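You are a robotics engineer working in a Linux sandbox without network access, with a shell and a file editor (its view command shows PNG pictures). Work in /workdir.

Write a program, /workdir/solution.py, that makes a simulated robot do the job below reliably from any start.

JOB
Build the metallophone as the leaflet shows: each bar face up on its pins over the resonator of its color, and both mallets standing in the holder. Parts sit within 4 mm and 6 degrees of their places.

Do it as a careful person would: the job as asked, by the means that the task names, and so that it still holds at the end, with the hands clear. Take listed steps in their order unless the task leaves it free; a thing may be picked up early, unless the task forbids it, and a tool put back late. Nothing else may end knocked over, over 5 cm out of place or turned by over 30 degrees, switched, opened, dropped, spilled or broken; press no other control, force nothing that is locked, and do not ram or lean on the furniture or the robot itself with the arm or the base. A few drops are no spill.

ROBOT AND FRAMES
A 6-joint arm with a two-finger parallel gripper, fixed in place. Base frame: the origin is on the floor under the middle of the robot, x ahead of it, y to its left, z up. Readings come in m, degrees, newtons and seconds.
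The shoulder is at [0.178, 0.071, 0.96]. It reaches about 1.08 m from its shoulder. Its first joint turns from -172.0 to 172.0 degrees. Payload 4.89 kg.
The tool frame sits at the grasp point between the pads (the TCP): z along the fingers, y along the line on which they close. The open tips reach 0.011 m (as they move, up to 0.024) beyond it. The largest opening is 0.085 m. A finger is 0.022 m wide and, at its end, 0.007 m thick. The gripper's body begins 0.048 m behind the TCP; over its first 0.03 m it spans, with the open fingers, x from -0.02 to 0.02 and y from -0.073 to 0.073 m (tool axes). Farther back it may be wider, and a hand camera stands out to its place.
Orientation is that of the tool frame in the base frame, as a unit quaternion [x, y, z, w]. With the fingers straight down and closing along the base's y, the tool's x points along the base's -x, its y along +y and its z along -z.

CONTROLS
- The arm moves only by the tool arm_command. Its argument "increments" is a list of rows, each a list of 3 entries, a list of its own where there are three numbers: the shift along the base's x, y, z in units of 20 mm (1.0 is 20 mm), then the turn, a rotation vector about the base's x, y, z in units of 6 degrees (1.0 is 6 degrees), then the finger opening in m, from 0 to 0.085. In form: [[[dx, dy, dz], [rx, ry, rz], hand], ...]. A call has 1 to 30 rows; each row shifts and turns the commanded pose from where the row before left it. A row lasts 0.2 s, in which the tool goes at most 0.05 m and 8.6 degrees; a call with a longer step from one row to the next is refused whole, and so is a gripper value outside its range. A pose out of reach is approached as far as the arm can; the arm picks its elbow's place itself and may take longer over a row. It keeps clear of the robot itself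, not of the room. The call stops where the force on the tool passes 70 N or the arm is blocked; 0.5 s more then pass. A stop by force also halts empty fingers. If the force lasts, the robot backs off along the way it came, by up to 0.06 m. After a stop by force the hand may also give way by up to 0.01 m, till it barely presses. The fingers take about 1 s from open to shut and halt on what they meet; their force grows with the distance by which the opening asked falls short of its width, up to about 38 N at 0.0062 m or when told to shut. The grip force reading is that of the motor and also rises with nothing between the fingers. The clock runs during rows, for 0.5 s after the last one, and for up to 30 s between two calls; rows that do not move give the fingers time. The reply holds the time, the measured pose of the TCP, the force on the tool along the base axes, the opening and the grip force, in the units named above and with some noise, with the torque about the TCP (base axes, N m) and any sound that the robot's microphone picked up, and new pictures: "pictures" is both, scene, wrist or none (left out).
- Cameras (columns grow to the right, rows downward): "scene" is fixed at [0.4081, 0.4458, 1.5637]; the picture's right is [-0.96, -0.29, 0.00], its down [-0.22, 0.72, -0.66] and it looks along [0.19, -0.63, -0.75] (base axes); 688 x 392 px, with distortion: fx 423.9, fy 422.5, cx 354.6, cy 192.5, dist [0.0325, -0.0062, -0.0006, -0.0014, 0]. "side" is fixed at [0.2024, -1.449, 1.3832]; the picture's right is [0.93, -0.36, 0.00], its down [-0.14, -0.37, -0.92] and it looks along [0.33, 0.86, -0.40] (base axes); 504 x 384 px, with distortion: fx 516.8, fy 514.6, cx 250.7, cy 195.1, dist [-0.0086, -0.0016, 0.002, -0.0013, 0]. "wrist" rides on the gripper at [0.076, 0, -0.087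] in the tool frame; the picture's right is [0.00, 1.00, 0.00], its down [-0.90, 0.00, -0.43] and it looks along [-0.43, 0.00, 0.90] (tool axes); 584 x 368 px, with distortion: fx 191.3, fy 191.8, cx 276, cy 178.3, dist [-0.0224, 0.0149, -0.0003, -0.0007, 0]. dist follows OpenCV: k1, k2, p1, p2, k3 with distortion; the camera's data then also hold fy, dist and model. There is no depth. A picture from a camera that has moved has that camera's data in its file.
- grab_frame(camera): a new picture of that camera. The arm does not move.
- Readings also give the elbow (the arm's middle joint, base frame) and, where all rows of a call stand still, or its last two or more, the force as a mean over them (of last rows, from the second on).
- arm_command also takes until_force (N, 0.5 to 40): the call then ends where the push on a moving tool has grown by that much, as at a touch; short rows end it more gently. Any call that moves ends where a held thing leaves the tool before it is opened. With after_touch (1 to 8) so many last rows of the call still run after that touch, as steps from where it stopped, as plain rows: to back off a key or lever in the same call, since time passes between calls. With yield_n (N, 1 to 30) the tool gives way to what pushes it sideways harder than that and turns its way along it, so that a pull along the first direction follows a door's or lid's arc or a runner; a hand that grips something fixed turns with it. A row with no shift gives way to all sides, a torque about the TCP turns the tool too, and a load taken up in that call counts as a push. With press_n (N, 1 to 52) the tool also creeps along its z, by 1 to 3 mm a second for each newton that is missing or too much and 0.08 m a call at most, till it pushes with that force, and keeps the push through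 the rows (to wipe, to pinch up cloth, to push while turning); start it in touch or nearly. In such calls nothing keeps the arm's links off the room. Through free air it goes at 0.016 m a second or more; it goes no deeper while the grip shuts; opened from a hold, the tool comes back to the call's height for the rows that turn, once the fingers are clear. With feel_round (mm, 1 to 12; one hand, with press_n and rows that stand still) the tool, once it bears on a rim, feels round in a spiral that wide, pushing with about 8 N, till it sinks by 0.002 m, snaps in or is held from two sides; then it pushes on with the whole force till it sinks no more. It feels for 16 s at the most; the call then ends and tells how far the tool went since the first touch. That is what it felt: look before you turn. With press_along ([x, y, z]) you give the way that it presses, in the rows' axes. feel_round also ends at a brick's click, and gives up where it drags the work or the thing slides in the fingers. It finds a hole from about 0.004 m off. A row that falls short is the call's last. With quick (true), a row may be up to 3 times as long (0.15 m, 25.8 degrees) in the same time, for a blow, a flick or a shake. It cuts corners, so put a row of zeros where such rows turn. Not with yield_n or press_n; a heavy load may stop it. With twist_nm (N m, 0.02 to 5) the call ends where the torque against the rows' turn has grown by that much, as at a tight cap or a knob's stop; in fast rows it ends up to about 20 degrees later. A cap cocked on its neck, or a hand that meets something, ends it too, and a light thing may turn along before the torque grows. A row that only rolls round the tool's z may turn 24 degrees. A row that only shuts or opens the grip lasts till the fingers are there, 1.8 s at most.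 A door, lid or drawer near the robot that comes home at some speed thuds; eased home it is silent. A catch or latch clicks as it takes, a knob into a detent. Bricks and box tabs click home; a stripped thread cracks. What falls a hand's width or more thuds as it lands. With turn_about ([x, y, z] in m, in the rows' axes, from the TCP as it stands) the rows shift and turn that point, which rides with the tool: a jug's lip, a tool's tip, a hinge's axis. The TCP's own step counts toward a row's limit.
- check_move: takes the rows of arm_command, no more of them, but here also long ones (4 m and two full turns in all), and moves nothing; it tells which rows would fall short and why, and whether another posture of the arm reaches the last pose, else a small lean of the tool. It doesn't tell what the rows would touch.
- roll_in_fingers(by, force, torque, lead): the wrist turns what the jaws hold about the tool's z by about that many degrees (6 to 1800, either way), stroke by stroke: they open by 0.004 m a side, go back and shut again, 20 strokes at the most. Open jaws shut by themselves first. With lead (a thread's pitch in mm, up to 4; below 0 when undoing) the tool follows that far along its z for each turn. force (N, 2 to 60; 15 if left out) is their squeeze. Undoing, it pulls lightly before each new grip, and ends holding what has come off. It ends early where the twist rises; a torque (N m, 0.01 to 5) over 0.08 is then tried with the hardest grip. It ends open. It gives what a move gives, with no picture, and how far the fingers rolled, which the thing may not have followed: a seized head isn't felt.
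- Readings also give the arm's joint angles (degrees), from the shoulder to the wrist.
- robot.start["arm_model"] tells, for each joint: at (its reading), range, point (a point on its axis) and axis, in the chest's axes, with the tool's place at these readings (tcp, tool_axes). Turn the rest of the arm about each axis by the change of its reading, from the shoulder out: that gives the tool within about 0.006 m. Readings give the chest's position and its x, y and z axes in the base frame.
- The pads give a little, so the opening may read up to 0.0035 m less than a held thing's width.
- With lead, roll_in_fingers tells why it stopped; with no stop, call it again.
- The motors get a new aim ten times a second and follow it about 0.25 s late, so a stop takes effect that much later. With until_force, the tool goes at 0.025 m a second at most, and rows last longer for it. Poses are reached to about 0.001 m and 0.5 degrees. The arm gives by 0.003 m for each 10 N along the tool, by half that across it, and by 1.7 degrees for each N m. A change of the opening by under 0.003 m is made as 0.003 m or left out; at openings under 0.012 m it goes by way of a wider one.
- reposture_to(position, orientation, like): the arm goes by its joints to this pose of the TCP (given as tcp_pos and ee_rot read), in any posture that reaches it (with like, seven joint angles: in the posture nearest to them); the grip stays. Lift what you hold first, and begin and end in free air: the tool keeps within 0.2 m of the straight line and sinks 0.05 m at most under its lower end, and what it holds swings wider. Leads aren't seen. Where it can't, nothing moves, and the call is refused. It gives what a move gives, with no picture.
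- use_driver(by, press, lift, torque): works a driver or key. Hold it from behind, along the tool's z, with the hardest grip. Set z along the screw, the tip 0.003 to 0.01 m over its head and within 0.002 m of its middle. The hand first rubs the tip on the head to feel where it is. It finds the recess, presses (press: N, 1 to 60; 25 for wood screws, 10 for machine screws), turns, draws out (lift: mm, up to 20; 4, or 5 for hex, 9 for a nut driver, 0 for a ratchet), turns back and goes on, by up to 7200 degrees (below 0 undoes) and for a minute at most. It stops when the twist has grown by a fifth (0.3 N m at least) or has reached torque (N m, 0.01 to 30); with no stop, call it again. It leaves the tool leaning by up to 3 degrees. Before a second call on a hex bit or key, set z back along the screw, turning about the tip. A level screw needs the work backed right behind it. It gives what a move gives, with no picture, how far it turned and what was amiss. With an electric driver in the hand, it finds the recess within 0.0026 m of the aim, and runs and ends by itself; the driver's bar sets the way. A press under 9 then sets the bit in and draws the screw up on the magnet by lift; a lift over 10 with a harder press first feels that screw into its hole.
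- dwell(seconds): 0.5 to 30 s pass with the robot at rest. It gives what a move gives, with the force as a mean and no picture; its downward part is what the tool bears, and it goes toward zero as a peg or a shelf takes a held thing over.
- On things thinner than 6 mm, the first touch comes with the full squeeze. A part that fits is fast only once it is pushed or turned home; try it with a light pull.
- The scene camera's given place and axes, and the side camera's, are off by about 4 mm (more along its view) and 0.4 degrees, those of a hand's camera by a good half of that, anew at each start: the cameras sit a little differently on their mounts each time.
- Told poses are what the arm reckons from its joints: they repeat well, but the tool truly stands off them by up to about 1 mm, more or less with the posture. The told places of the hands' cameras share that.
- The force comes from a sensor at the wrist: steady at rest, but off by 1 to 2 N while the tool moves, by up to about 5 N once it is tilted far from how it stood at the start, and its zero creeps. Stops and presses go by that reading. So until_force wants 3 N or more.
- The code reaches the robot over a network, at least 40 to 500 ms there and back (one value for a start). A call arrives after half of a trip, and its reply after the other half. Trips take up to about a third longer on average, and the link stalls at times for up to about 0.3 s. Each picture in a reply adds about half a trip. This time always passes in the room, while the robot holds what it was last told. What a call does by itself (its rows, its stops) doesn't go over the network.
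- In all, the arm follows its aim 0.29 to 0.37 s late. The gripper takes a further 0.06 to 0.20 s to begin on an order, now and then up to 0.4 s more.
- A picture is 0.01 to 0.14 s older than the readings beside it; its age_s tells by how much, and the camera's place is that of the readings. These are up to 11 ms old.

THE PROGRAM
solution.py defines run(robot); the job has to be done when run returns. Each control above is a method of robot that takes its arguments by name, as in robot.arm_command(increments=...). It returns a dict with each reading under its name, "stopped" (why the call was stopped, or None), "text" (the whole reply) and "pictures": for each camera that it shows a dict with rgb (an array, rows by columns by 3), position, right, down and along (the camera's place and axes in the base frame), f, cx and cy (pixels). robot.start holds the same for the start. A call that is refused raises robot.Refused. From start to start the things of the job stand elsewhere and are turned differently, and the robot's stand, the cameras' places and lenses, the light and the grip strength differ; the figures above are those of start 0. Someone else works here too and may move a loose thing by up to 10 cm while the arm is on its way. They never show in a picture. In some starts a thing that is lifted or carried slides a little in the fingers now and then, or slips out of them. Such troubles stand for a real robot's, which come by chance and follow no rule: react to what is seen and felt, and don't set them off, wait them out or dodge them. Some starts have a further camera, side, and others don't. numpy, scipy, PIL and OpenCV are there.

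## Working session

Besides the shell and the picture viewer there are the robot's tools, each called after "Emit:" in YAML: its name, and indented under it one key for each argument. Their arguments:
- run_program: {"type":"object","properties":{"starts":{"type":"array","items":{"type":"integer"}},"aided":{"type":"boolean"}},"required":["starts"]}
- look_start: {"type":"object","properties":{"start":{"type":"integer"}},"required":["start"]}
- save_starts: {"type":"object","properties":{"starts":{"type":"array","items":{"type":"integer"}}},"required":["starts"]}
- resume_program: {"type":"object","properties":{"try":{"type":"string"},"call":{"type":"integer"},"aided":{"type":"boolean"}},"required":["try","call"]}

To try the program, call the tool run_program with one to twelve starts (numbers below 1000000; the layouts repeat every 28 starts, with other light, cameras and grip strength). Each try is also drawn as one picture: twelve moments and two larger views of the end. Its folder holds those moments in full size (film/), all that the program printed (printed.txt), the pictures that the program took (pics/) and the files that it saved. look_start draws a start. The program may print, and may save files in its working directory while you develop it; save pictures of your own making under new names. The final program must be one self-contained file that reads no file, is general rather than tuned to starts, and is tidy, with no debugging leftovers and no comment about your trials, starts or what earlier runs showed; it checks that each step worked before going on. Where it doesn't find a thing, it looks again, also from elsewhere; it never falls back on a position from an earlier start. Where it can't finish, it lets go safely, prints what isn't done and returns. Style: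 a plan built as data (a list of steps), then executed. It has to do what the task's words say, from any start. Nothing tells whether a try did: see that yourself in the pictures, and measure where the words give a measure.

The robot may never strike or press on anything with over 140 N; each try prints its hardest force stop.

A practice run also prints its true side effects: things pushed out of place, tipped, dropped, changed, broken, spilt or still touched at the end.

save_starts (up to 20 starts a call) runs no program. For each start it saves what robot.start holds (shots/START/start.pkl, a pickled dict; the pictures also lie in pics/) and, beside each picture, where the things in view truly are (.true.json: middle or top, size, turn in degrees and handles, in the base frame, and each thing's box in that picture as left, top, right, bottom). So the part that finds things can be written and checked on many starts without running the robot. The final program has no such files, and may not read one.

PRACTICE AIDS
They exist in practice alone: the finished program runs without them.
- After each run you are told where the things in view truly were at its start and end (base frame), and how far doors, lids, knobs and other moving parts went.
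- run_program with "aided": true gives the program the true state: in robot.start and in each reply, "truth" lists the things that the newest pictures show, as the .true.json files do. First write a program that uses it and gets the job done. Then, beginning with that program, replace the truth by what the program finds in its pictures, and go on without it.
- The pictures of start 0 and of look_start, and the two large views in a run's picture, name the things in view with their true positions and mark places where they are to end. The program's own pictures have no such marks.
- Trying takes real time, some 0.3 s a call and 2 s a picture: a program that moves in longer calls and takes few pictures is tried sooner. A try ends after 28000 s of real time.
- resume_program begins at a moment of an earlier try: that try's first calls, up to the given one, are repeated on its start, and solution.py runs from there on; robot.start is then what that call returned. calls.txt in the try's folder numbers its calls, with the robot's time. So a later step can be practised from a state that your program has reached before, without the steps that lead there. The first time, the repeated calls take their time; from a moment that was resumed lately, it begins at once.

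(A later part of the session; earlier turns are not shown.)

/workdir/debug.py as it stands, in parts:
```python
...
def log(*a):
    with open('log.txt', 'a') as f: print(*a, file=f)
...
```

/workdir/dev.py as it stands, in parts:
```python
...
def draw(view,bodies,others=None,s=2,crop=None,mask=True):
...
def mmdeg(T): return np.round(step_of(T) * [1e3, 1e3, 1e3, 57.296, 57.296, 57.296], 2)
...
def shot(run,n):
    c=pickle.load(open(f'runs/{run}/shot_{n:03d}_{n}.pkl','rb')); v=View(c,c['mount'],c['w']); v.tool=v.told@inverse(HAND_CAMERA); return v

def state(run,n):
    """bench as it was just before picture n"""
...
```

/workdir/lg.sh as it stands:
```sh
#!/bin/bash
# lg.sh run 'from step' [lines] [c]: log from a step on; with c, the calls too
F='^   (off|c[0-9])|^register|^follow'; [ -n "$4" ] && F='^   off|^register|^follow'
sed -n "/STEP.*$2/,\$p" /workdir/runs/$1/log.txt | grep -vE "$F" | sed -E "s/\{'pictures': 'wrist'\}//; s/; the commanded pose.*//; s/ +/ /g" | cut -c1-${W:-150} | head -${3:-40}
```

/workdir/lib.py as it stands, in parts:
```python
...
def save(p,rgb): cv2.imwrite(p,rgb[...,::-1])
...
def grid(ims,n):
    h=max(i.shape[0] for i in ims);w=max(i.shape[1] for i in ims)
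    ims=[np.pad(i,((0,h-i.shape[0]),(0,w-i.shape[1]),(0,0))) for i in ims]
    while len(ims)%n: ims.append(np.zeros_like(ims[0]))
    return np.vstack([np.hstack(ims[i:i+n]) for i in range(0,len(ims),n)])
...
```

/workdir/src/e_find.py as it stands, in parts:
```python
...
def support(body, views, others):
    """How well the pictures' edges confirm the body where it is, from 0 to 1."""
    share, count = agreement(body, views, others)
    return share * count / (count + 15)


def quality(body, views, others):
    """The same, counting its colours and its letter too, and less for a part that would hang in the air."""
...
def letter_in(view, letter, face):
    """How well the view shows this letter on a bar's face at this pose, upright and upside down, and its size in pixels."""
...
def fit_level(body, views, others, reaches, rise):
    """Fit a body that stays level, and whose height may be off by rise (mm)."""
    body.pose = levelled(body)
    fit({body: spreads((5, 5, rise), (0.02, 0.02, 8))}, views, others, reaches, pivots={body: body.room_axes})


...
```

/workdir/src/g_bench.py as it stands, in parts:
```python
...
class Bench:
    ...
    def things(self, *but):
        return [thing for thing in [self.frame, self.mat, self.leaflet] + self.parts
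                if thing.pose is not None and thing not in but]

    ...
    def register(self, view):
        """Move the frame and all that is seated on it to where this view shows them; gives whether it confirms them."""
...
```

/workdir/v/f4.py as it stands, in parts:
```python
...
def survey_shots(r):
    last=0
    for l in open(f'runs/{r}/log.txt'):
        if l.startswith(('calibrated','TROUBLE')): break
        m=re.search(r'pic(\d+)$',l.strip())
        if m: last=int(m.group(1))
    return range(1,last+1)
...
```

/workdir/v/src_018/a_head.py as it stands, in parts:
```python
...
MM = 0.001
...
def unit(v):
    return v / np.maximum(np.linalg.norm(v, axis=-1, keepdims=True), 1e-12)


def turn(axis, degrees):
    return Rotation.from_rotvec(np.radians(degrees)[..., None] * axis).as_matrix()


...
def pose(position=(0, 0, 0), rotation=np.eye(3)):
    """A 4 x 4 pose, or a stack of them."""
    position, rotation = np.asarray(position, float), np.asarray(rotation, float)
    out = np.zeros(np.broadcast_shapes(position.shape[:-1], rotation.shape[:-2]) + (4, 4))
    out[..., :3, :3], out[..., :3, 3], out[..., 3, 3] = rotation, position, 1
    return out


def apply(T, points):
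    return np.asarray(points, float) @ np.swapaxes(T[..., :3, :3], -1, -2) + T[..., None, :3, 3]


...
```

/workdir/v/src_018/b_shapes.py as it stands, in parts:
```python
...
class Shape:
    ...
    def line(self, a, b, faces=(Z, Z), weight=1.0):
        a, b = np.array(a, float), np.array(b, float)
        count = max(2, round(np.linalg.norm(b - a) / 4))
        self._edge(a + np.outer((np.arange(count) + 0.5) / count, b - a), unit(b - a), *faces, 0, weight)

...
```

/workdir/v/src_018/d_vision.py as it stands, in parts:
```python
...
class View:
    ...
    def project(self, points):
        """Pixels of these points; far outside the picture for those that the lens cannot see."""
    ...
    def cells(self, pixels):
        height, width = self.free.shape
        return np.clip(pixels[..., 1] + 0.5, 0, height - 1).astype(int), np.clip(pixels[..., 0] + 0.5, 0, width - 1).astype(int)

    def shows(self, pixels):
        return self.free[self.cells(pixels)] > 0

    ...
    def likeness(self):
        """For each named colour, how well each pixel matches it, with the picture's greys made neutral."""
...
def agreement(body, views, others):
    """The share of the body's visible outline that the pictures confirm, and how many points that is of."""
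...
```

Emit:
run_program:
  starts: [69,85,39,55,53,75]

```text
start 69: the program ran to its end; ended at 718 s after 291 calls; force stops 0; side effects: none; picture: runs/020_start69/film.png
truly, at the start (base frame, m): pin rail middle [0.66, -0.17, 0.765], turned -90.0 degrees; pin rail middle [0.715, -0.17, 0.765], turned -90.0 degrees; low c tone bar middle [0.818, 0.16, 0.76], turned -90.0 degrees; red resonator middle [0.828, -0.466, 0.788], turned -90.0 degrees; d tone bar middle [0.65, 0.16, 0.76], turned -90.0 degrees; orange resonator middle [0.768, -0.526, 0.784], turned -90.0 degrees; e tone bar middle [0.93, 0.16, 0.76], turned -90.0 degrees; yellow resonator middle [0.828, -0.586, 0.78], turned -90.0 degrees; f tone bar middle [0.706, 0.16, 0.76], turned -90.0 degrees; green resonator middle [0.768, -0.406, 0.778], turned -90.0 degrees; g tone bar middle [0.65, -0.5, 0.76], turned -90.0 degrees; blue resonator middle [0.768, -0.586, 0.775], turned -90.0 degrees; a tone bar middle [0.874, 0.16, 0.76], turned -90.0 degrees; purple resonator middle [0.828, -0.526, 0.772], turned -90.0 degrees; b tone bar middle [0.762, 0.16, 0.76], turned -90.0 degrees; pink resonator middle [0.768, -0.466, 0.769], turned -90.0 degrees
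truly, at the end (base frame, m): pin rail middle [0.896, -0.152, 0.841], turned -94.0 degrees; pin rail middle [0.804, -0.151, 0.841], turned -87.0 degrees; low c tone bar middle [0.851, -0.011, 0.846], turned 0.0 degrees; red resonator middle [0.85, -0.012, 0.798], turned -55.0 degrees; d tone bar middle [0.85, -0.051, 0.846], turned 0.0 degrees; orange resonator middle [0.851, -0.052, 0.802], turned -100.0 degrees; e tone bar middle [0.85, -0.092, 0.846], turned 0.0 degrees; yellow resonator middle [0.85, -0.092, 0.806], turned -146.0 degrees; f tone bar middle [0.85, -0.131, 0.846], turned 0.0 degrees; green resonator middle [0.85, -0.131, 0.808], turned -73.0 degrees; g tone bar middle [0.85, -0.171, 0.846], turned 0.0 degrees; blue resonator middle [0.85, -0.172, 0.811], turned -127.0 degrees; a tone bar middle [0.85, -0.212, 0.846], turned 0.0 degrees; purple resonator middle [0.85, -0.212, 0.814], turned -140.0 degrees; b tone bar middle [0.85, -0.25, 0.846], turned 0.0 degrees; pink resonator middle [0.85, -0.252, 0.817], turned -79.0 degrees
The metallophone is built.

start 85: the program ran to its end; ended at 2228 s after 703 calls; force stops 0; side effects: none; picture: runs/020_start85/film.png
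truly, at the start (base frame, m): pin rail middle [0.56, -0.27, 0.765], turned -90.0 degrees; pin rail middle [0.615, -0.27, 0.765], turned -90.0 degrees; low c tone bar middle [0.718, 0.06, 0.76], turned -90.0 degrees; red resonator middle [0.727, -0.611, 0.788], turned 0.0 degrees; d tone bar middle [0.55, 0.06, 0.76], turned -90.0 degrees; orange resonator middle [0.668, -0.626, 0.784], turned -90.0 degrees; e tone bar middle [0.83, 0.06, 0.76], turned -90.0 degrees; yellow resonator middle [0.728, -0.686, 0.78], turned -90.0 degrees; f tone bar middle [0.606, 0.06, 0.76], turned -90.0 degrees; green resonator middle [0.538, -0.511, 0.778], turned 86.0 degrees; g tone bar middle [0.524, -0.661, 0.757], turned -73.0 degrees; blue resonator middle [0.668, -0.686, 0.775], turned -90.0 degrees; a tone bar middle [0.774, 0.06, 0.76], turned -90.0 degrees; purple resonator middle [0.656, -0.5, 0.772], turned -86.0 degrees; b tone bar middle [0.662, 0.06, 0.76], turned -90.0 degrees; pink resonator middle [0.668, -0.566, 0.769], turned -90.0 degrees
truly, at the end (base frame, m): pin rail middle [0.703, -0.252, 0.841], turned -87.0 degrees; pin rail middle [0.796, -0.252, 0.841], turned -93.0 degrees; low c tone bar middle [0.75, -0.112, 0.846], turned 0.0 degrees; red resonator middle [0.751, -0.113, 0.798], turned 34.0 degrees; d tone bar middle [0.749, -0.151, 0.846], turned 0.0 degrees; orange resonator middle [0.751, -0.152, 0.802], turned -81.0 degrees; e tone bar middle [0.75, -0.191, 0.846], turned 0.0 degrees; yellow resonator middle [0.75, -0.193, 0.806], turned -143.0 degrees; f tone bar middle [0.75, -0.232, 0.846], turned 0.0 degrees; green resonator middle [0.75, -0.233, 0.808], turned 107.0 degrees; g tone bar middle [0.75, -0.271, 0.846], turned 0.0 degrees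; blue resonator middle [0.75, -0.273, 0.811], turned -103.0 degrees; a tone bar middle [0.75, -0.312, 0.846], turned 0.0 degrees; purple resonator middle [0.75, -0.313, 0.814], turned -78.0 degrees; b tone bar middle [0.75, -0.352, 0.846], turned 0.0 degrees; pink resonator middle [0.75, -0.353, 0.817], turned -79.0 degrees
Could not inspect the instrument: it is not where it was. Not done: inspect the instrument.

start 39: the program ran to its end; ended at 753 s after 299 calls; force stops 0; side effects: none; picture: runs/020_start39/film.png
truly, at the start (base frame, m): pin rail middle [0.606, -0.125, 0.756], turned 90.0 degrees; pin rail middle [0.715, -0.12, 0.765], turned -90.0 degrees; low c tone bar middle [0.818, 0.21, 0.76], turned -90.0 degrees; red resonator middle [0.828, -0.416, 0.788], turned -90.0 degrees; d tone bar middle [0.65, 0.21, 0.76], turned -90.0 degrees; orange resonator middle [0.768, -0.476, 0.784], turned -90.0 degrees; e tone bar middle [0.93, 0.21, 0.76], turned -90.0 degrees; yellow resonator middle [0.828, -0.536, 0.78], turned -90.0 degrees; f tone bar middle [0.706, 0.21, 0.76], turned -90.0 degrees; green resonator middle [0.696, -0.334, 0.778], turned -176.0 degrees; g tone bar middle [0.65, -0.45, 0.76], turned -90.0 degrees; blue resonator middle [0.768, -0.536, 0.775], turned -90.0 degrees; a tone bar middle [0.874, 0.21, 0.76], turned -90.0 degrees; purple resonator middle [0.828, -0.476, 0.772], turned -90.0 degrees; b tone bar middle [0.762, 0.21, 0.76], turned -90.0 degrees; pink resonator middle [0.768, -0.416, 0.769], turned -90.0 degrees
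truly, at the end (base frame, m): pin rail middle [0.804, -0.103, 0.841], turned 93.0 degrees; pin rail middle [0.896, -0.102, 0.841], turned -93.0 degrees; low c tone bar middle [0.85, 0.038, 0.846], turned 0.0 degrees; red resonator middle [0.85, 0.037, 0.798], turned -52.0 degrees; d tone bar middle [0.85, -0.003, 0.846], turned 0.0 degrees; orange resonator middle [0.85, -0.003, 0.802], turned -56.0 degrees; e tone bar middle [0.85, -0.041, 0.846], turned 0.0 degrees; yellow resonator middle [0.85, -0.042, 0.806], turned -131.0 degrees; f tone bar middle [0.85, -0.082, 0.846], turned 0.0 degrees; green resonator middle [0.85, -0.082, 0.808], turned -160.0 degrees; g tone bar middle [0.85, -0.123, 0.846], turned 0.0 degrees; blue resonator middle [0.85, -0.123, 0.811], turned -113.0 degrees; a tone bar middle [0.85, -0.163, 0.846], turned 1.0 degrees; purple resonator middle [0.85, -0.162, 0.814], turned -110.0 degrees; b tone bar middle [0.85, -0.202, 0.846], turned 0.0 degrees; pink resonator middle [0.851, -0.202, 0.817], turned -79.0 degrees
The metallophone is built.

start 55: the program ran to its end; ended at 776 s after 282 calls; force stops 0; side effects: none; picture: runs/020_start55/film.png
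truly, at the start (base frame, m): pin rail middle [0.61, -0.12, 0.765], turned -90.0 degrees; pin rail middle [0.665, -0.12, 0.765], turned -90.0 degrees; low c tone bar middle [0.768, 0.21, 0.76], turned -90.0 degrees; red resonator middle [0.778, -0.416, 0.788], turned -90.0 degrees; d tone bar middle [0.6, 0.21, 0.76], turned -90.0 degrees; orange resonator middle [0.733, -0.474, 0.784], turned -178.0 degrees; e tone bar middle [0.88, 0.21, 0.76], turned -90.0 degrees; yellow resonator middle [0.778, -0.536, 0.78], turned -90.0 degrees; f tone bar middle [0.656, 0.21, 0.76], turned -90.0 degrees; green resonator middle [0.656, -0.344, 0.778], turned -24.0 degrees; g tone bar middle [0.6, -0.45, 0.76], turned -90.0 degrees; blue resonator middle [0.718, -0.536, 0.775], turned -90.0 degrees; a tone bar middle [0.819, 0.187, 0.758], turned 99.0 degrees; purple resonator middle [0.778, -0.476, 0.772], turned -90.0 degrees; b tone bar middle [0.712, 0.21, 0.76], turned -90.0 degrees; pink resonator middle [0.718, -0.416, 0.769], turned -90.0 degrees
truly, at the end (base frame, m): pin rail middle [0.754, -0.102, 0.841], turned -87.0 degrees; pin rail middle [0.846, -0.103, 0.841], turned -94.0 degrees; low c tone bar middle [0.8, 0.037, 0.846], turned 0.0 degrees; red resonator middle [0.8, 0.037, 0.798], turned -66.0 degrees; d tone bar middle [0.8, -0.002, 0.846], turned 0.0 degrees; orange resonator middle [0.8, -0.002, 0.802], turned -145.0 degrees; e tone bar middle [0.799, -0.041, 0.846], turned -1.0 degrees; yellow resonator middle [0.8, -0.043, 0.806], turned -86.0 degrees; f tone bar middle [0.8, -0.081, 0.846], turned 0.0 degrees; green resonator middle [0.8, -0.082, 0.808], turned -7.0 degrees; g tone bar middle [0.799, -0.123, 0.846], turned 0.0 degrees;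 blue resonator middle [0.8, -0.122, 0.811], turned -57.0 degrees; a tone bar middle [0.799, -0.161, 0.846], turned 0.0 degrees; purple resonator middle [0.8, -0.163, 0.814], turned -71.0 degrees; b tone bar middle [0.799, -0.202, 0.846], turned -1.0 degrees; pink resonator middle [0.8, -0.202, 0.817], turned -80.0 degrees
The metallophone is built.

start 53: the program ran to its end; ended at 875 s after 345 calls; force stops 0; side effects: none; picture: runs/020_start53/film.png
truly, at the start (base frame, m): pin rail middle [0.543, -0.182, 0.748], turned -90.0 degrees; pin rail middle [0.665, -0.22, 0.765], turned -90.0 degrees; low c tone bar middle [0.768, 0.11, 0.76], turned -90.0 degrees; red resonator middle [0.683, -0.448, 0.788], turned -88.0 degrees; d tone bar middle [0.6, 0.11, 0.76], turned -90.0 degrees; orange resonator middle [0.718, -0.576, 0.784], turned -90.0 degrees; e tone bar middle [0.88, 0.11, 0.76], turned -90.0 degrees; yellow resonator middle [0.94, -0.37, 0.769], turned 136.0 degrees; f tone bar middle [0.656, 0.11, 0.76], turned -90.0 degrees; green resonator middle [0.596, -0.432, 0.778], turned 114.0 degrees; g tone bar middle [0.6, -0.55, 0.76], turned -90.0 degrees; blue resonator middle [0.718, -0.636, 0.775], turned -90.0 degrees; a tone bar middle [0.824, 0.11, 0.76], turned -90.0 degrees; purple resonator middle [0.772, -0.544, 0.772], turned 78.0 degrees; b tone bar middle [0.712, 0.11, 0.76], turned -90.0 degrees; pink resonator middle [0.718, -0.499, 0.769], turned 176.0 degrees
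truly, at the end (base frame, m): pin rail middle [0.754, -0.202, 0.841], turned 93.0 degrees; pin rail middle [0.846, -0.202, 0.841], turned -93.0 degrees; low c tone bar middle [0.801, -0.061, 0.846], turned 0.0 degrees; red resonator middle [0.801, -0.062, 0.798], turned -64.0 degrees; d tone bar middle [0.8, -0.102, 0.846], turned 0.0 degrees; orange resonator middle [0.8, -0.103, 0.802], turned -79.0 degrees; e tone bar middle [0.8, -0.142, 0.846], turned 0.0 degrees; yellow resonator middle [0.8, -0.141, 0.806], turned -177.0 degrees; f tone bar middle [0.8, -0.182, 0.846], turned 0.0 degrees; green resonator middle [0.8, -0.182, 0.808], turned 130.0 degrees; g tone bar middle [0.8, -0.222, 0.846], turned 0.0 degrees; blue resonator middle [0.8, -0.223, 0.811], turned -124.0 degrees; a tone bar middle [0.8, -0.262, 0.846], turned 0.0 degrees; purple resonator middle [0.8, -0.262, 0.814], turned 30.0 degrees; b tone bar middle [0.801, -0.301, 0.846], turned 0.0 degrees; pink resonator middle [0.8, -0.303, 0.817], turned -178.0 degrees
The metallophone is built.

start 75: the program ran to its end; ended at 918 s after 340 calls; force stops 0; side effects: none; picture: runs/020_start75/film.png
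truly, at the start (base frame, m): pin rail middle [0.66, -0.12, 0.765], turned -90.0 degrees; pin rail middle [0.715, -0.12, 0.765], turned -90.0 degrees; low c tone bar middle [0.818, 0.21, 0.76], turned -90.0 degrees; red resonator middle [0.828, -0.416, 0.788], turned -90.0 degrees; d tone bar middle [0.65, 0.21, 0.76], turned -90.0 degrees; orange resonator middle [0.765, -0.459, 0.784], turned -61.0 degrees; e tone bar middle [0.93, 0.21, 0.76], turned -90.0 degrees; yellow resonator middle [0.837, -0.543, 0.78], turned -70.0 degrees; f tone bar middle [0.706, 0.21, 0.76], turned -90.0 degrees; green resonator middle [0.768, -0.356, 0.778], turned -90.0 degrees; g tone bar middle [0.616, -0.474, 0.751], turned -90.0 degrees; blue resonator middle [0.768, -0.536, 0.775], turned -90.0 degrees; a tone bar middle [0.874, 0.21, 0.76], turned -90.0 degrees; purple resonator middle [0.828, -0.476, 0.772], turned -90.0 degrees; b tone bar middle [0.762, 0.21, 0.76], turned -90.0 degrees; pink resonator middle [0.705, -0.346, 0.769], turned -123.0 degrees
truly, at the end (base frame, m): pin rail middle [0.896, -0.102, 0.841], turned -93.0 degrees; pin rail middle [0.804, -0.102, 0.841], turned -87.0 degrees; low c tone bar middle [0.85, 0.038, 0.846], turned 0.0 degrees; red resonator middle [0.85, 0.037, 0.798], turned -55.0 degrees; d tone bar middle [0.85, -0.002, 0.846], turned 0.0 degrees; orange resonator middle [0.85, -0.002, 0.802], turned -33.0 degrees; e tone bar middle [0.85, -0.043, 0.846], turned 0.0 degrees; yellow resonator middle [0.85, -0.043, 0.806], turned -103.0 degrees; f tone bar middle [0.85, -0.082, 0.846], turned 0.0 degrees; green resonator middle [0.85, -0.083, 0.808], turned -78.0 degrees; g tone bar middle [0.85, -0.123, 0.846], turned 0.0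 degrees; blue resonator middle [0.849, -0.122, 0.811], turned -108.0 degrees; a tone bar middle [0.85, -0.163, 0.846], turned 0.0 degrees; purple resonator middle [0.85, -0.163, 0.814], turned -109.0 degrees; b tone bar middle [0.85, -0.203, 0.846], turned 0.0 degrees; pink resonator middle [0.85, -0.202, 0.817], turned -121.0 degrees
The metallophone is built.
```

```bash
cd /workdir; cat > sm.sh <<'E'
#!/bin/bash
# sm.sh prefix : per start, steps with more than one insert try / troubles; scores of the last inspection
for d in /workdir/runs/$1*; do echo "== $(basename $d) survey pics $(sed '/STEP fit/q' $d/log.txt | grep -c pic)"
grep -E '^(STEP|TROUBLE|drag|insert|carry)' $d/log.txt | sed 's/; the commanded.*//; s/the arm stopped on its way//' | awk 'function out(){if(c>2||t!=""||k>1)printf "%s:%d%s%s ", name,c,(k>1?"(" k "c)":""),t} /^STEP/{out(); name=$4$5; c=0; k=0; t=""} /^insert/{c++} /^carry/{k++} /^TROUBLE/{$1=""; t=t"["substr($0,2,60)"]"} /^drag/{t=t"[drag]"} END{out(); print ""}' | cut -c1-900
grep -E '^verify' $d/log.txt | tail -10 | awk '{for(i=1;i<=NF;i++) if($i ~ /^0\.[0-9]+$/){printf "%s/%s ", $i,$(i+1); break}} END{print ""}'; done
E
chmod +x sm.sh; ./sm.sh 020; W=170 ./lg.sh 020_start85 'far mallet' 70 | grep -v '^find.* 0\.[0-3]'
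```

```text
== 020_start39 survey pics 14
orangeresonator:7 nearpin:1(2c) farmallet:1(2c) 
0.8/0.7 0.85/0.8 0.83/1.2 0.81/0.9 0.79/0.7 0.84/1.5 0.83/0.7 0.75/0.8 0.65/1.9 0.7/1.0 
== 020_start53 survey pics 14
yellowresonator:1(2c) greenresonator:1(2c) blueresonator:1(2c) whiteresonator:3 nearpin:1(2c) Ebar:1(3c)[the fingers did not get hold of it] farmallet:1(3c) 
0.75/1.5 0.79/0.8 0.77/0.4 0.72/0.7 0.74/0.9 0.8/1.2 0.79/1.1 0.72/0.7 0.74/1.7 0.73/2.0 
== 020_start55 survey pics 14
whiteresonator:6 
0.86/0.9 0.87/1.0 0.85/2.0 0.81/1.4 0.78/1.1 0.85/1.3 0.85/0.9 0.74/0.8 0.79/0.9 0.75/0.7 
== 020_start69 survey pics 13
greenresonator:1(3c) blueresonator:1(3c) farmallet:1(2c) 
0.66/0.8 0.77/0.8 0.74/1.1 0.65/0.6 0.72/0.8 0.78/1.2 0.78/0.4 0.7/0.9 0.78/1.2 0.73/1.3 
== 020_start75 survey pics 14
greenresonator:5 purpleresonator:1(3c)[(stopped in row 5: the held thing left the tool] Gbar:1(3c) Bbar:1(2c)[(stopped in row 9: the held thing left the tool] nearmallet:13 
0.75/1.3 0.81/0.8 0.78/0.6 0.65/0.7 0.7/0.6 0.79/1.0 0.77/0.9 0.71/0.8 0.79/1.6 0.78/1.2 
== 020_start85 survey pics 14
orangeresonator:5 blueresonator:6(3c) purpleresonator:1(3c) Bbar:1(2c)[(stopped in row 6: the held thing left the tool] highC:1(3c)[(stopped in row 13: the held thing left the tool] farmallet:4 instrument:0(18c)[the fingers did not get hold of it][it is not where it was][it is not where it was][it is not where it was][no grip on it is in reach and clear of the other things][it is not where it was][it is not where it was][it is not where it was][it is not where it was] 
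0.44/2.4 0.47/2.6 0.16/0.2 0.06/0.3 0.0/0.0 0.0/0.0 0.0/0.0 0.0/0.0 0.0/0.0 0.0/0.0 
STEP fit the far mallet
carry far mallet 7.41 5 0 False 0.0015 [-20. 0. 113.53 0. 100. 0. ]
measure far mallet [0.71 0.84] [-0.02 0.38 -0.41 0.13 0.09 0. ]
watch [0.65] [-0.27 -0.13 -0.14 0.02 -0. -0.03] keys [[-2.0, -0.2, 71.1]]
watch [0.62] [ 0.13 0.02 0.03 -0.01 0.01 0.01] keys [[0.2, -0.3, 51.2]]
insert 1.4 aim [0. 0.] at [ 0.4 -0.4] sight [ 0.9 -0. -0.4] 47.4 1.5
insert 0.2 aim [-1.3 -0. ] at [-1.4 -0. ] sight [ 0.9 -0. -0.4] 46.2 1.5
insert 1.3 aim [-0.4 0.3] at [-0.1 0.5] sight [ 0.9 -0. -0.4] 47.3 1.5
insert -44.8 aim [-2.4 0. ] at [-2.6 -0.3] sight [ 0.9 -0. -0.4] 1.2 1.5
verify far mallet 0.54 0.2 [ 0.09 0.23 -0.01 -0. 0.53 0. ] True
STEP fit the near mallet
carry near mallet 5.77 2 0 False 0.005 [-20.48 0. 95.49 0. 105. 0. ]
measure near mallet [0.82 0.98] [ 0.14 0.2 -0.48 0.07 -0.01 0. ]
watch [0.6] [-0.06 -0.04 -0.05 0.01 0. -0.02] keys [[0.3, -0.3, 71.1]]
watch [0.57] [-0.04 0.01 -0.01 -0. 0. -0.01] keys [[0.6, -0.3, 51.5]]
insert -41.4 aim [0. 0.] at [-0.2 0.5] sight [ 0.9 -0. -0.3] 4.6 5.0
verify near mallet 0.63 1.1 [-0.01 1.1 0.11 1.21 -0.47 0. ] True
STEP inspect the instrument
verify low C bar 0.72 0.8 [-0.3 -0.74 0.56 2.51 -0.09 0.24] True
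verify D bar 0.8 1.2 [-0.61 -0.07 0.9 1.41 -0.1 0.13] True
verify E bar 0.79 0.9 [-0.1 0.34 0.65 0.59 0.02 0.26] True
verify F bar 0.68 1.2 [ 0.31 -0.93 0.49 -0.03 -0.09 -0.04] True
verify G bar 0.72 0.9 [ 0.1 0.78 0.43 -0.98 0. 0.15] True
verify A bar 0.76 2.0 [ 0.33 -1.41 -0.42 -1.27 -0.37 0.39] True
verify B bar 0.78 0.9 [ 0.1 -0.66 -0.27 -0.46 -0.23 0.02] True
verify high C bar 0.7 1.2 [ 0.19 -0.92 -0.13 -1.49 0.1 0.02] True
verify far mallet 0.75 1.3 [ 0.89 -0.65 -0.72 0.2 -0.22 0. ] True
verify near mallet 0.44 2.4 [ 0.37 -2.03 -1.24 -0.22 0.02 0. ] False
verify near mallet 0.47 2.6 [ 0.23 -2.54 0.06 -0.99 0.23 -0. ] False
find near mallet 0.57 [ 109.6 -427.6 -6. ] 87.9 0
find near mallet 0.45 [ 103.8 -383.4 1.4] 82.3 1
find near mallet 0.48 [ -29.4 -200.9 121.5] 11.4 2
find near mallet 0.49 [ -29.2 -200.9 121.4] 11.2 1
find near mallet 0.54 [ -25.5 -203.1 140.3] 2.9 2
find near mallet 0.47 [-61.8 373. 7.9] 87.9 0
find near mallet 0.5 [-66.6 372.9 7.8] 87.9 1
find near mallet 0.51 [ -26.3 -204.9 141.9] 3.0 2
find near mallet 0.49 [-53.2 372.7 9.2] 87.9 1
find near mallet 0.47 [-47.1 373.5 6.7] 90.0 2
find near mallet 0.5 [-76. 373.2 7.2] 87.9 0
find near mallet 0.62 [ -0.6 249.3 7.2] 90.0 2
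find near mallet 0.6 [ -0.7 249.3 7.2] 90.0 1
carry near mallet 5.74 0 20 False 0.0015 [-21.81 0. 128.3 0. 130. 0. ]
measure near mallet [0.7 0.65] [-1.81 0.49 -0.66 0.2 -8.35 0. ]
carry near mallet 2.67 0 2 False 0.0015 [-16.81 0. 104.1 0. 130. 0. ]
measure near mallet [0.77 0.68] [-0.35 -0.19 0.53 -0.09 -4.46 -0. ]
carry near mallet 2.48 0 2 False 0.0015 [-16.81 0. 104.1 0. 130. 0. ]
measure near mallet [0.77 0.71] [-0.39 -0.04 0.13 -0.01 -0.32 0. ]
TROUBLE the fingers did not get hold of it
verify near mallet 0.16 0.2 [-0.24 0.01 0. -0.03 -1.2 0. ] False
find near mallet 0.59 [-32.3 372.4 8.4] 87.9 0
find near mallet 0.59 [-28.1 373.8 6.1] 90.0 1
find near mallet 0.57 [-23.4 373.8 6.2] 90.0 2
find near mallet 0.59 [-22.3 373.8 6.1] 90.0 1
find near mallet 0.57 [-20.9 373.8 6.1] 90.0 2
find near mallet 0.53 [-17.6 373.9 6. ] 90.0 0
find near mallet 0.54 [-49.9 373. 7.4] 87.9 1
find near mallet 0.56 [-51.9 373.4 6.9] 90.0 2
find near mallet 0.55 [-63. 373.3 7.2] 90.0 1
find near mallet 0.56 [-60.6 373.4 6.9] 90.0 2
find near mallet 0.49 [-53.2 373.2 7. ] 90.0 0
find near mallet 0.5 [-45.5 373.3 7.1] 90.0 1
find near mallet 0.48 [-38. 373.3 7. ] 90.0 2
find near mallet 0.53 [-29.2 373.4 6.9] 90.0 1
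find near mallet 0.52 [-22. 373.4 6.8] 90.0 2
carry near mallet 9.06 17 12 True 0.005 [ 20.46 0. 125. -0. -90. -0. ]
measure near mallet [0.63 0.53] [-0.81 -1.35 -0.11 10. -2.5 0. ]
carry near mallet 3.55 8 21 False 0.0015 [-16.81 0. 124.1 0. 130. 0. ]
measure near mallet [0.22 0.36] [ -0.64 -18.18 2.39 -9.29 4.47 -0.13]
```

View /workdir/runs/020_start85/film.png

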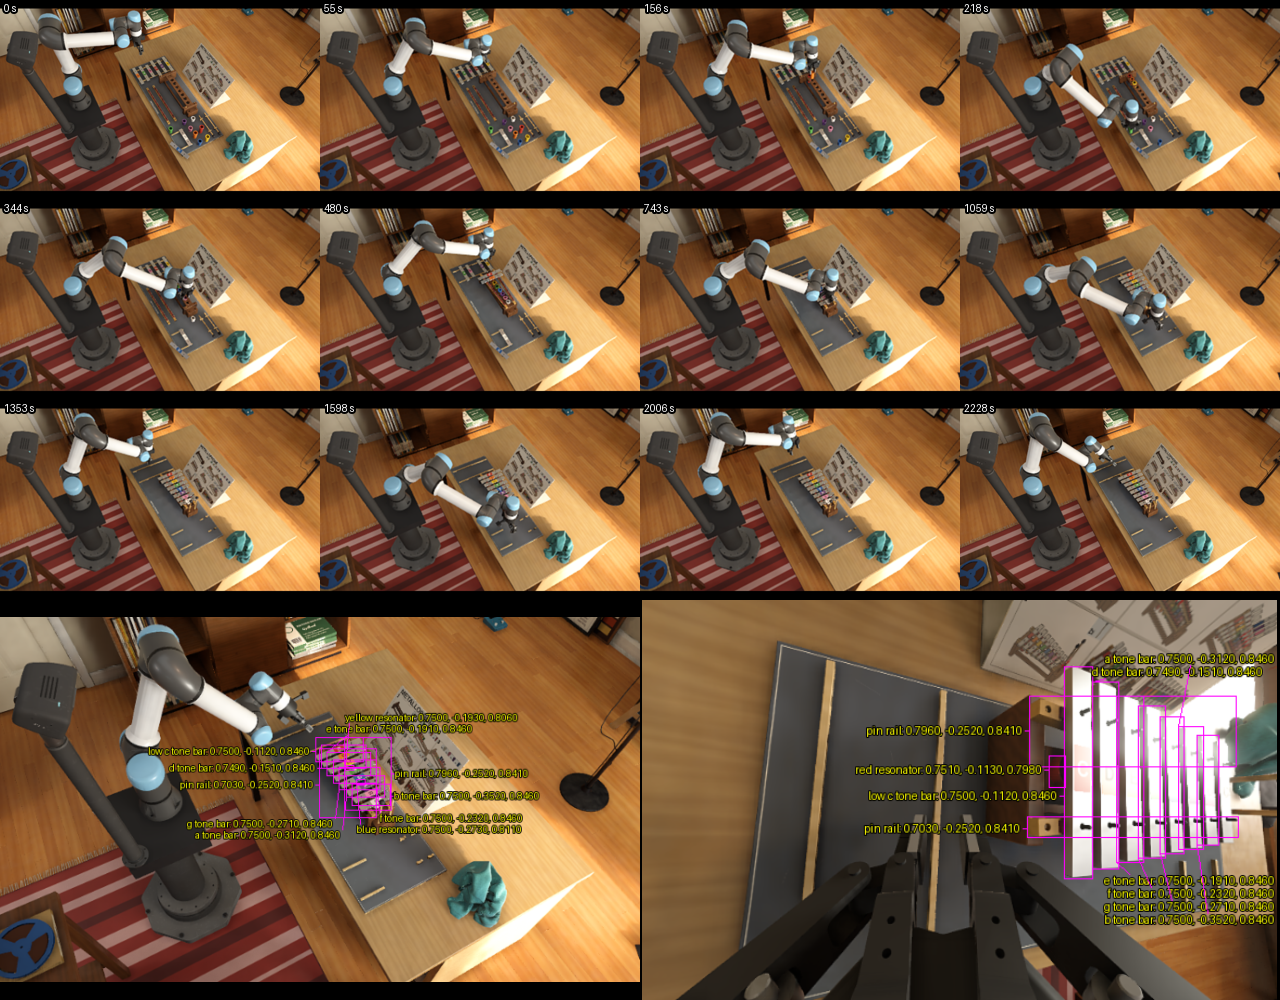

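```bash
cd /workdir && export OMP_NUM_THREADS=1 && sed -n '/STEP inspect/,$p' runs/020_start85/log.txt | grep -oE 'pic[0-9]+' | head -3 | tr '\n' ' ' > v/n.txt; cat v/n.txt; cat > v/q6.py <<'E'
from dev import *
r='020_start85'; ns=[int(x[3:]) for x in open('v/n.txt').read().split()]
b,v=state(r,ns[0]); views=[shot(r,n) for n in ns]; b.register(views[0])
M=b.parts[-2:]
for m in M: print([np.round(agreement(m,[v],b.things()),2) for v in views])
ims=[draw(v,M,b.things(),s=1,mask=False) for v in views]+[v.rgb.astype(np.uint8) for v in views]
save('v/a.png',grid(ims,3))
E
python v/q6.py; W=190 ./lg.sh 020_start53 'E bar' 30 c | grep -v find | cut -c1-150 | head -14
```

```text
pic110 pic111 pic112 [array([ 0.64, 14.78]), array([ 0.69, 83.49]), array([ 0.58, 91.5 ])]
[array([0., 0.]), array([ 0.12, 82.85]), array([ 0.56, 92.85])]
STEP fit the E bar
carry E bar 8.95 1 0 True 0.0015 [ 0. 26.47 -4. 0. 127.28 -127.28]
 c191 t=483.5 n=17 p=[ 579.4 -540.3 843.2] f=[-0.3, 0.4, 0.0] w=22.4 g=0.0 
 c192 t=484.5 n=1 p=[ 579.2 -540.2 843.3] f=[-0.5, -0.1, 0.0] w=22.4 g=0.1 pic67
measure E bar [0.63 0.75] [ 3.45 0.6 1.63 -4.87 -0.07 0.31]
carry E bar 8.81 1 0 True 0.0015 [ 0. 26.47 -4. 0. 127.28 -127.28]
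 c193 t=492.1 n=5 p=[ 572. -536.2 843.2] f=[-0.3, 0.7, 0.0] w=22.4 g=0.1 
 c194 t=493.1 n=1 p=[ 571.9 -536.1 843. ] f=[-0.2, 0.7, 0.0] w=22.4 g=0.1 pic68
measure E bar [0.53 0.64] [ 1.21 -0.04 2.37 -0. 0.9 0. ]
 c195 t=496.7 n=13 p=[ 569.7 -535.2 793.4] f=[0.1, 0.2, 0.4] w=22.4 g=0.0 {'until_force': 5.0} 
 c196 t=498.3 n=2 p=[ 569.8 -535.2 793.4] f=[-0.3, 0.2, 0.2] w=0.0 g=21.6 
TROUBLE the fingers did not get hold of it
 c197 t=499.9 n=2 p=[ 569.8 -535.2 793.4] f=[0.0, 0.2, 0.4] w=8.1 g=0.1 
 c198 t=501.1 n=2 p=[ 568.7 -534.8 842.9] f=[0.5, 0.6, -0.2] w=8.1 g=0.0 
```

View /workdir/v/a.png

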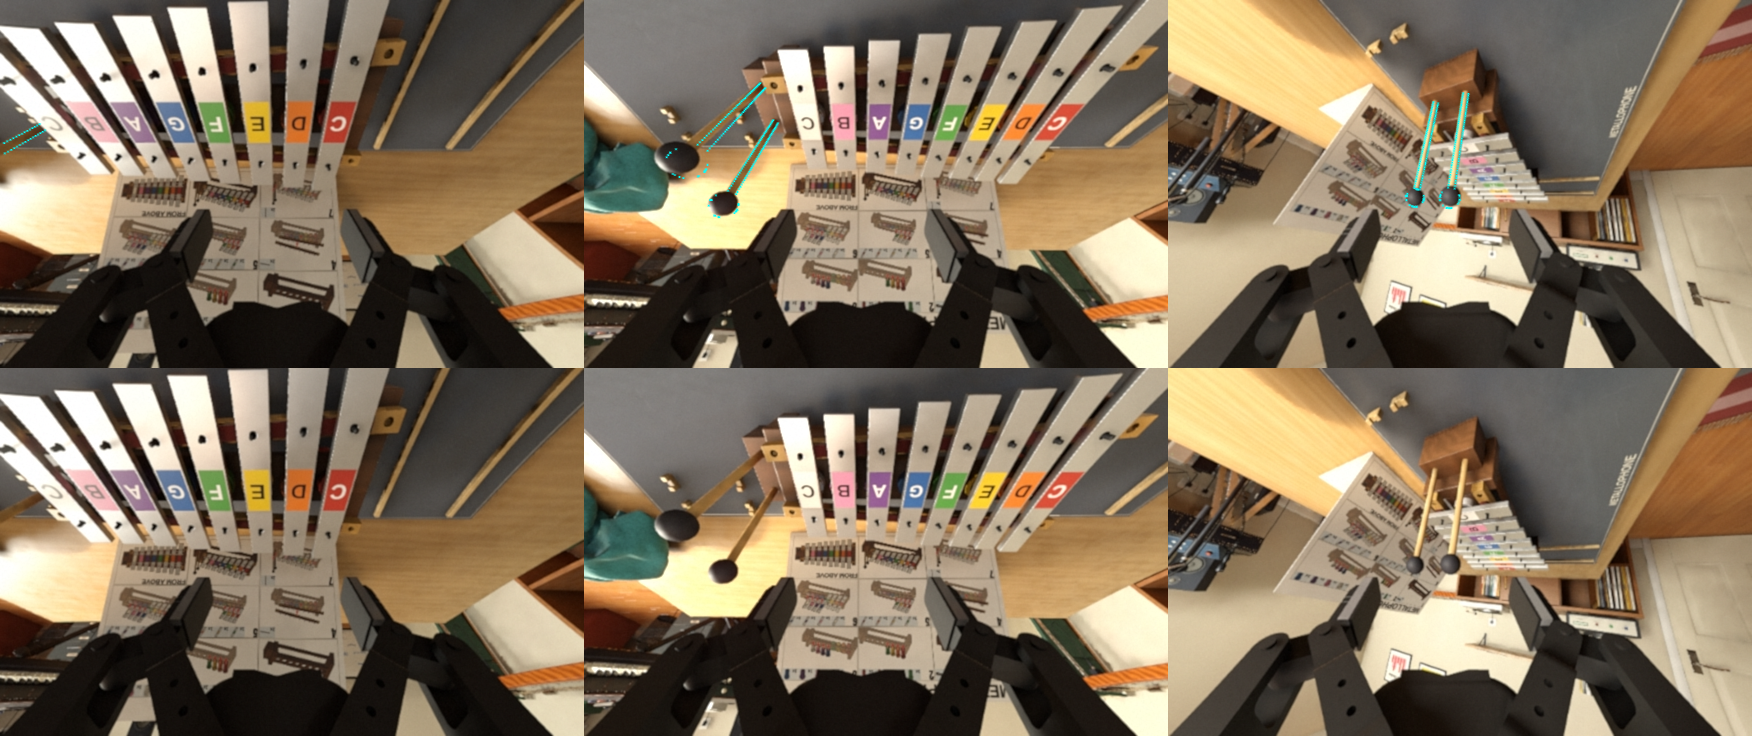

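```bash
cd /workdir && export OMP_NUM_THREADS=1 && grep -E '^find (E|G) bar' runs/020_start53/log.txt; grep -hE '^find (E bar|leaflet)' runs/020_*/log.txt | awk '{printf "%s:%s ", $2,($2=="E"?$4:$3)}'; cat > v/q1.py <<'E'
from dev import *
r='020_start53'
b,v=state(r,15)
E=[p for p in b.parts if p.name=='E bar'][0]; false=E.pose
views=[shot(r,n) for n in range(1,15)]
for v_ in views: v_.mount=v.mount
print(quality(E,views,b.things()),support(E,views,b.things()))
ims=[draw(views[n],[E],b.things(),s=2,mask=False,crop=(146,0,438,184)) for n in (4,5)]+[draw(shot(r,67),[E],b.things(),s=1,mask=False)]
E.pose=b.frame.pose@pose((.0805,.312,.015),turn(Z,-90)); fit_level(E,views,b.things(),(3,2),5)
print(quality(E,views,b.things()),support(E,views,b.things()))
for v in views:
    px=v.project(apply(E.pose,E.shape.colours['yellow'][0])); print(np.round(agreement(E,[v],b.things()),2),letter_in(v,'E',E.pose)[0].round(2),v.likeness['yellow'][v.cells(px)].mean().round(2),v.shows(px).mean(), v.rgb[v.cells(px)].mean(0).round())
ims+=[draw(views[n],[],b.things(),s=1,mask=False) for n in (7,8,9)]
save('v/a.png',grid(ims,3))
E
python v/q1.py
```

```text
find E bar 0.6 [ 79.7 312.2  10.6] 0.0 0
find G bar 1.13 [-198.8 -347.8   11.1] 0.0 0
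find E bar 0.6 [ 79.7 312.2  10.6] 0.0 1
find E bar 0.61 [-225.5 -337.6   18.2] 85.1 2
find E bar 0.6 [-225.5 -338.5   18.4] 85.1 1
find E bar 0.34 [-233.9 -276.4   14.7] 99.6 0
find E bar 0.41 [-224.5 -334.6   20.9] 92.9 1
find E bar 0.42 [-224.2 -335.4   20.4] 92.9 2
find E bar 0.42 [-224.2 -335.4   20.3] 92.9 1
find E bar 0.42 [-224.1 -335.5   20.2] 93.0 2
find E bar 0.78 [ 80.7 311.5   9.8] 0.0 0
leaflet:0.71 leaflet:0.71 leaflet:0.71 E:0.93 leaflet:0.73 leaflet:0.73 leaflet:0.73 E:0.6 E:0.6 E:0.61 E:0.6 E:0.34 E:0.41 E:0.42 E:0.42 E:0.42 E:0.78 leaflet:0.75 leaflet:0.75 leaflet:0.75 E:0.74 leaflet:0.81 leaflet:0.81 leaflet:0.81 E:0.72 leaflet:0.65 leaflet:0.65 leaflet:0.65 E:0.96 leaflet:0.66 leaflet:0.66 leaflet:0.66 E:0.93 0.5647626575017668 0.6621465129936485
0.6703292318025161 0.7511021924379238
[ 0.72 37.25] [0.79 0.19] 0.3 1.0 [255. 251. 134.]
[ 0.78 46.16] [0.79 0.19] 0.4 1.0 [254. 246. 133.]
[ 0.78 39.46] [0.8  0.25] 0.3 1.0 [255. 252. 140.]
[ 0.79 20.11] [0.69 0.11] 0.31 1.0 [255. 250. 139.]
[0. 0.] [0. 0.] 0.01 0.0 [174. 129.  87.]
[0. 0.] [0. 0.] 0.0 0.0 [184. 142. 112.]
[ 0.86 23.7 ] [0. 0.] 0.26 1.0 [249. 236. 142.]
[ 0.83 86.9 ] [0.9  0.35] 0.38 1.0 [255. 251. 116.]
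[  0.79 148.82] [0.91 0.37] 0.41 1.0 [254. 245. 115.]
[  0.72 167.43] [0.87 0.28] 0.64 1.0 [246. 225.  97.]
[ 0.7  20.88] [0. 0.] 0.19 1.0 [251. 236. 141.]
[0. 0.] [0. 0.] 0.0 0.0 [196. 126.  71.]
[0. 0.] [0. 0.] 0.0 0.0 [116.  80.  64.]
[0. 0.] [0. 0.] 0.0 0.0 [245. 213. 133.]
```

View /workdir/v/a.png

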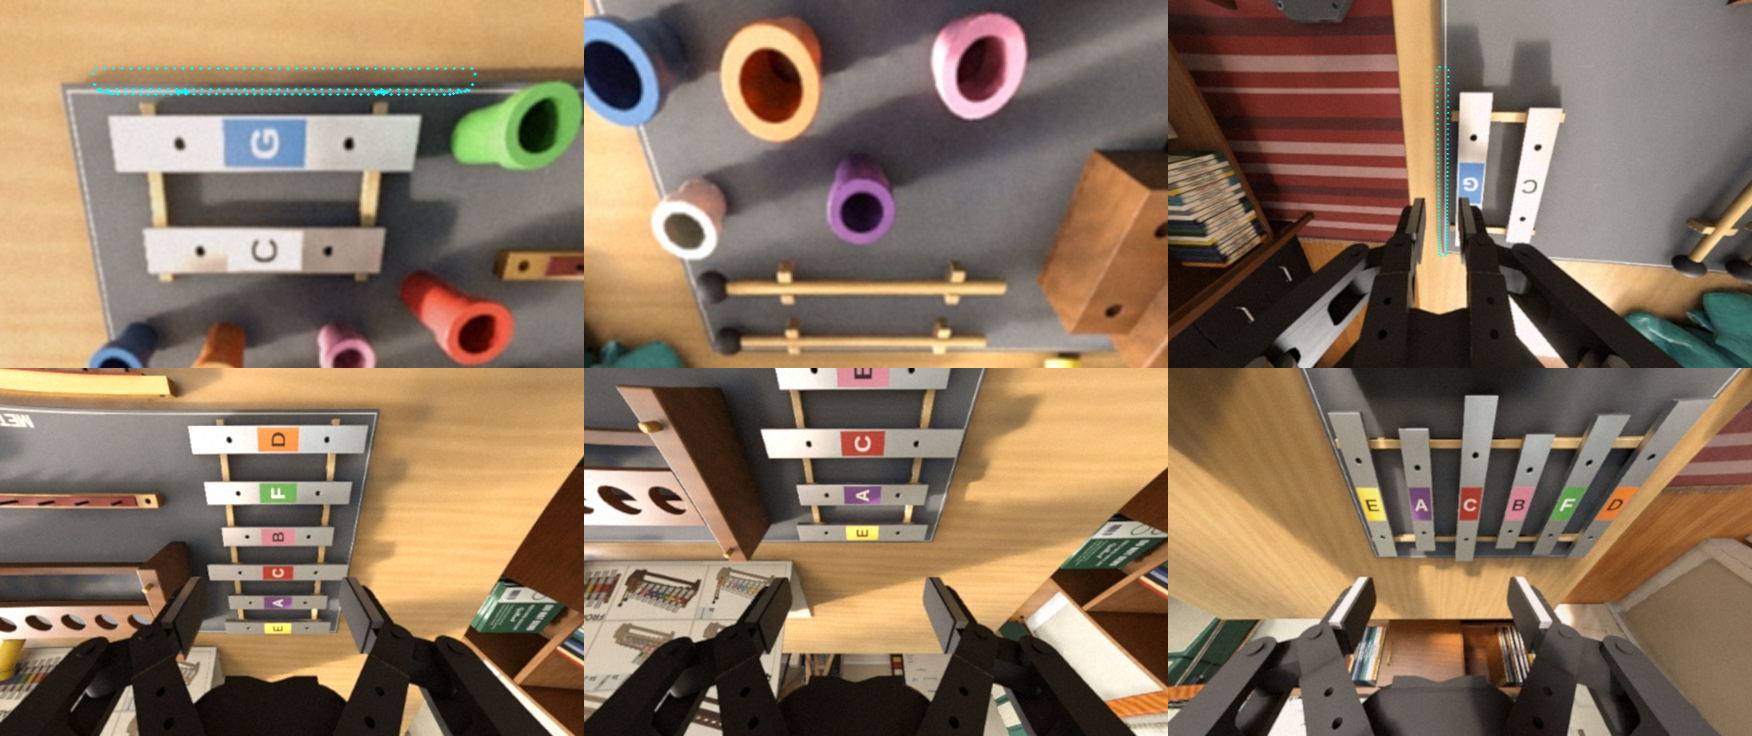

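```bash
cd /workdir && export OMP_NUM_THREADS=1 && cat > v/q7.py <<'E'
from dev import *
r='020_start85'
L=open(f'runs/{r}/log.txt').read().split('STEP inspect')[1]; ns=[int(x) for x in re.findall(r'pic(\d+)',L)][3:22]
b,v=state(r,ns[0]); views=[shot(r,n) for n in ns]
F=b.frame.pose; M=b.mat.pose
if M[:3,0]@F[:3,1]<0: M=M@pose(rotation=turn(Z,180))
print(mmdeg(inverse(F)@M))
xs=np.arange(-450,450,.5); ys=np.arange(180,-180,-.5)
G=np.stack(np.broadcast_arrays(xs[None],ys[:,None],7.),-1)*MM
P=apply(M,G.reshape(-1,3)); best=np.zeros(len(P)); im=np.zeros((len(P),3))
for v in views:
    px=v.project(P); d=P-v.pose[:3,3]; w=v.shows(px)*(-unit(d)[:,2])**3/np.linalg.norm(d,axis=1)
    c=v.rgb[v.cells(px)]; m=w>best; im[m]=c[m]; best[m]=w[m]
im=im.reshape(len(ys),len(xs),3).astype(np.uint8).copy()
for x in range(-450,450,50):
    cv2.line(im,((x+450)*2,0),((x+450)*2,12),(255,255,0)); cv2.putText(im,str(x),((x+450)*2,26),0,.45,(255,255,0))
for y in range(-150,151,50):
    cv2.line(im,(0,(180-y)*2),(12,(180-y)*2),(255,255,0)); cv2.putText(im,str(y),(14,(180-y)*2+4),0,.45,(255,255,0))
save('v/a.png',im)
E
python v/q7.py
```

```text
[-58.69 -18.78   0.15   0.1   -0.28  90.15]
```

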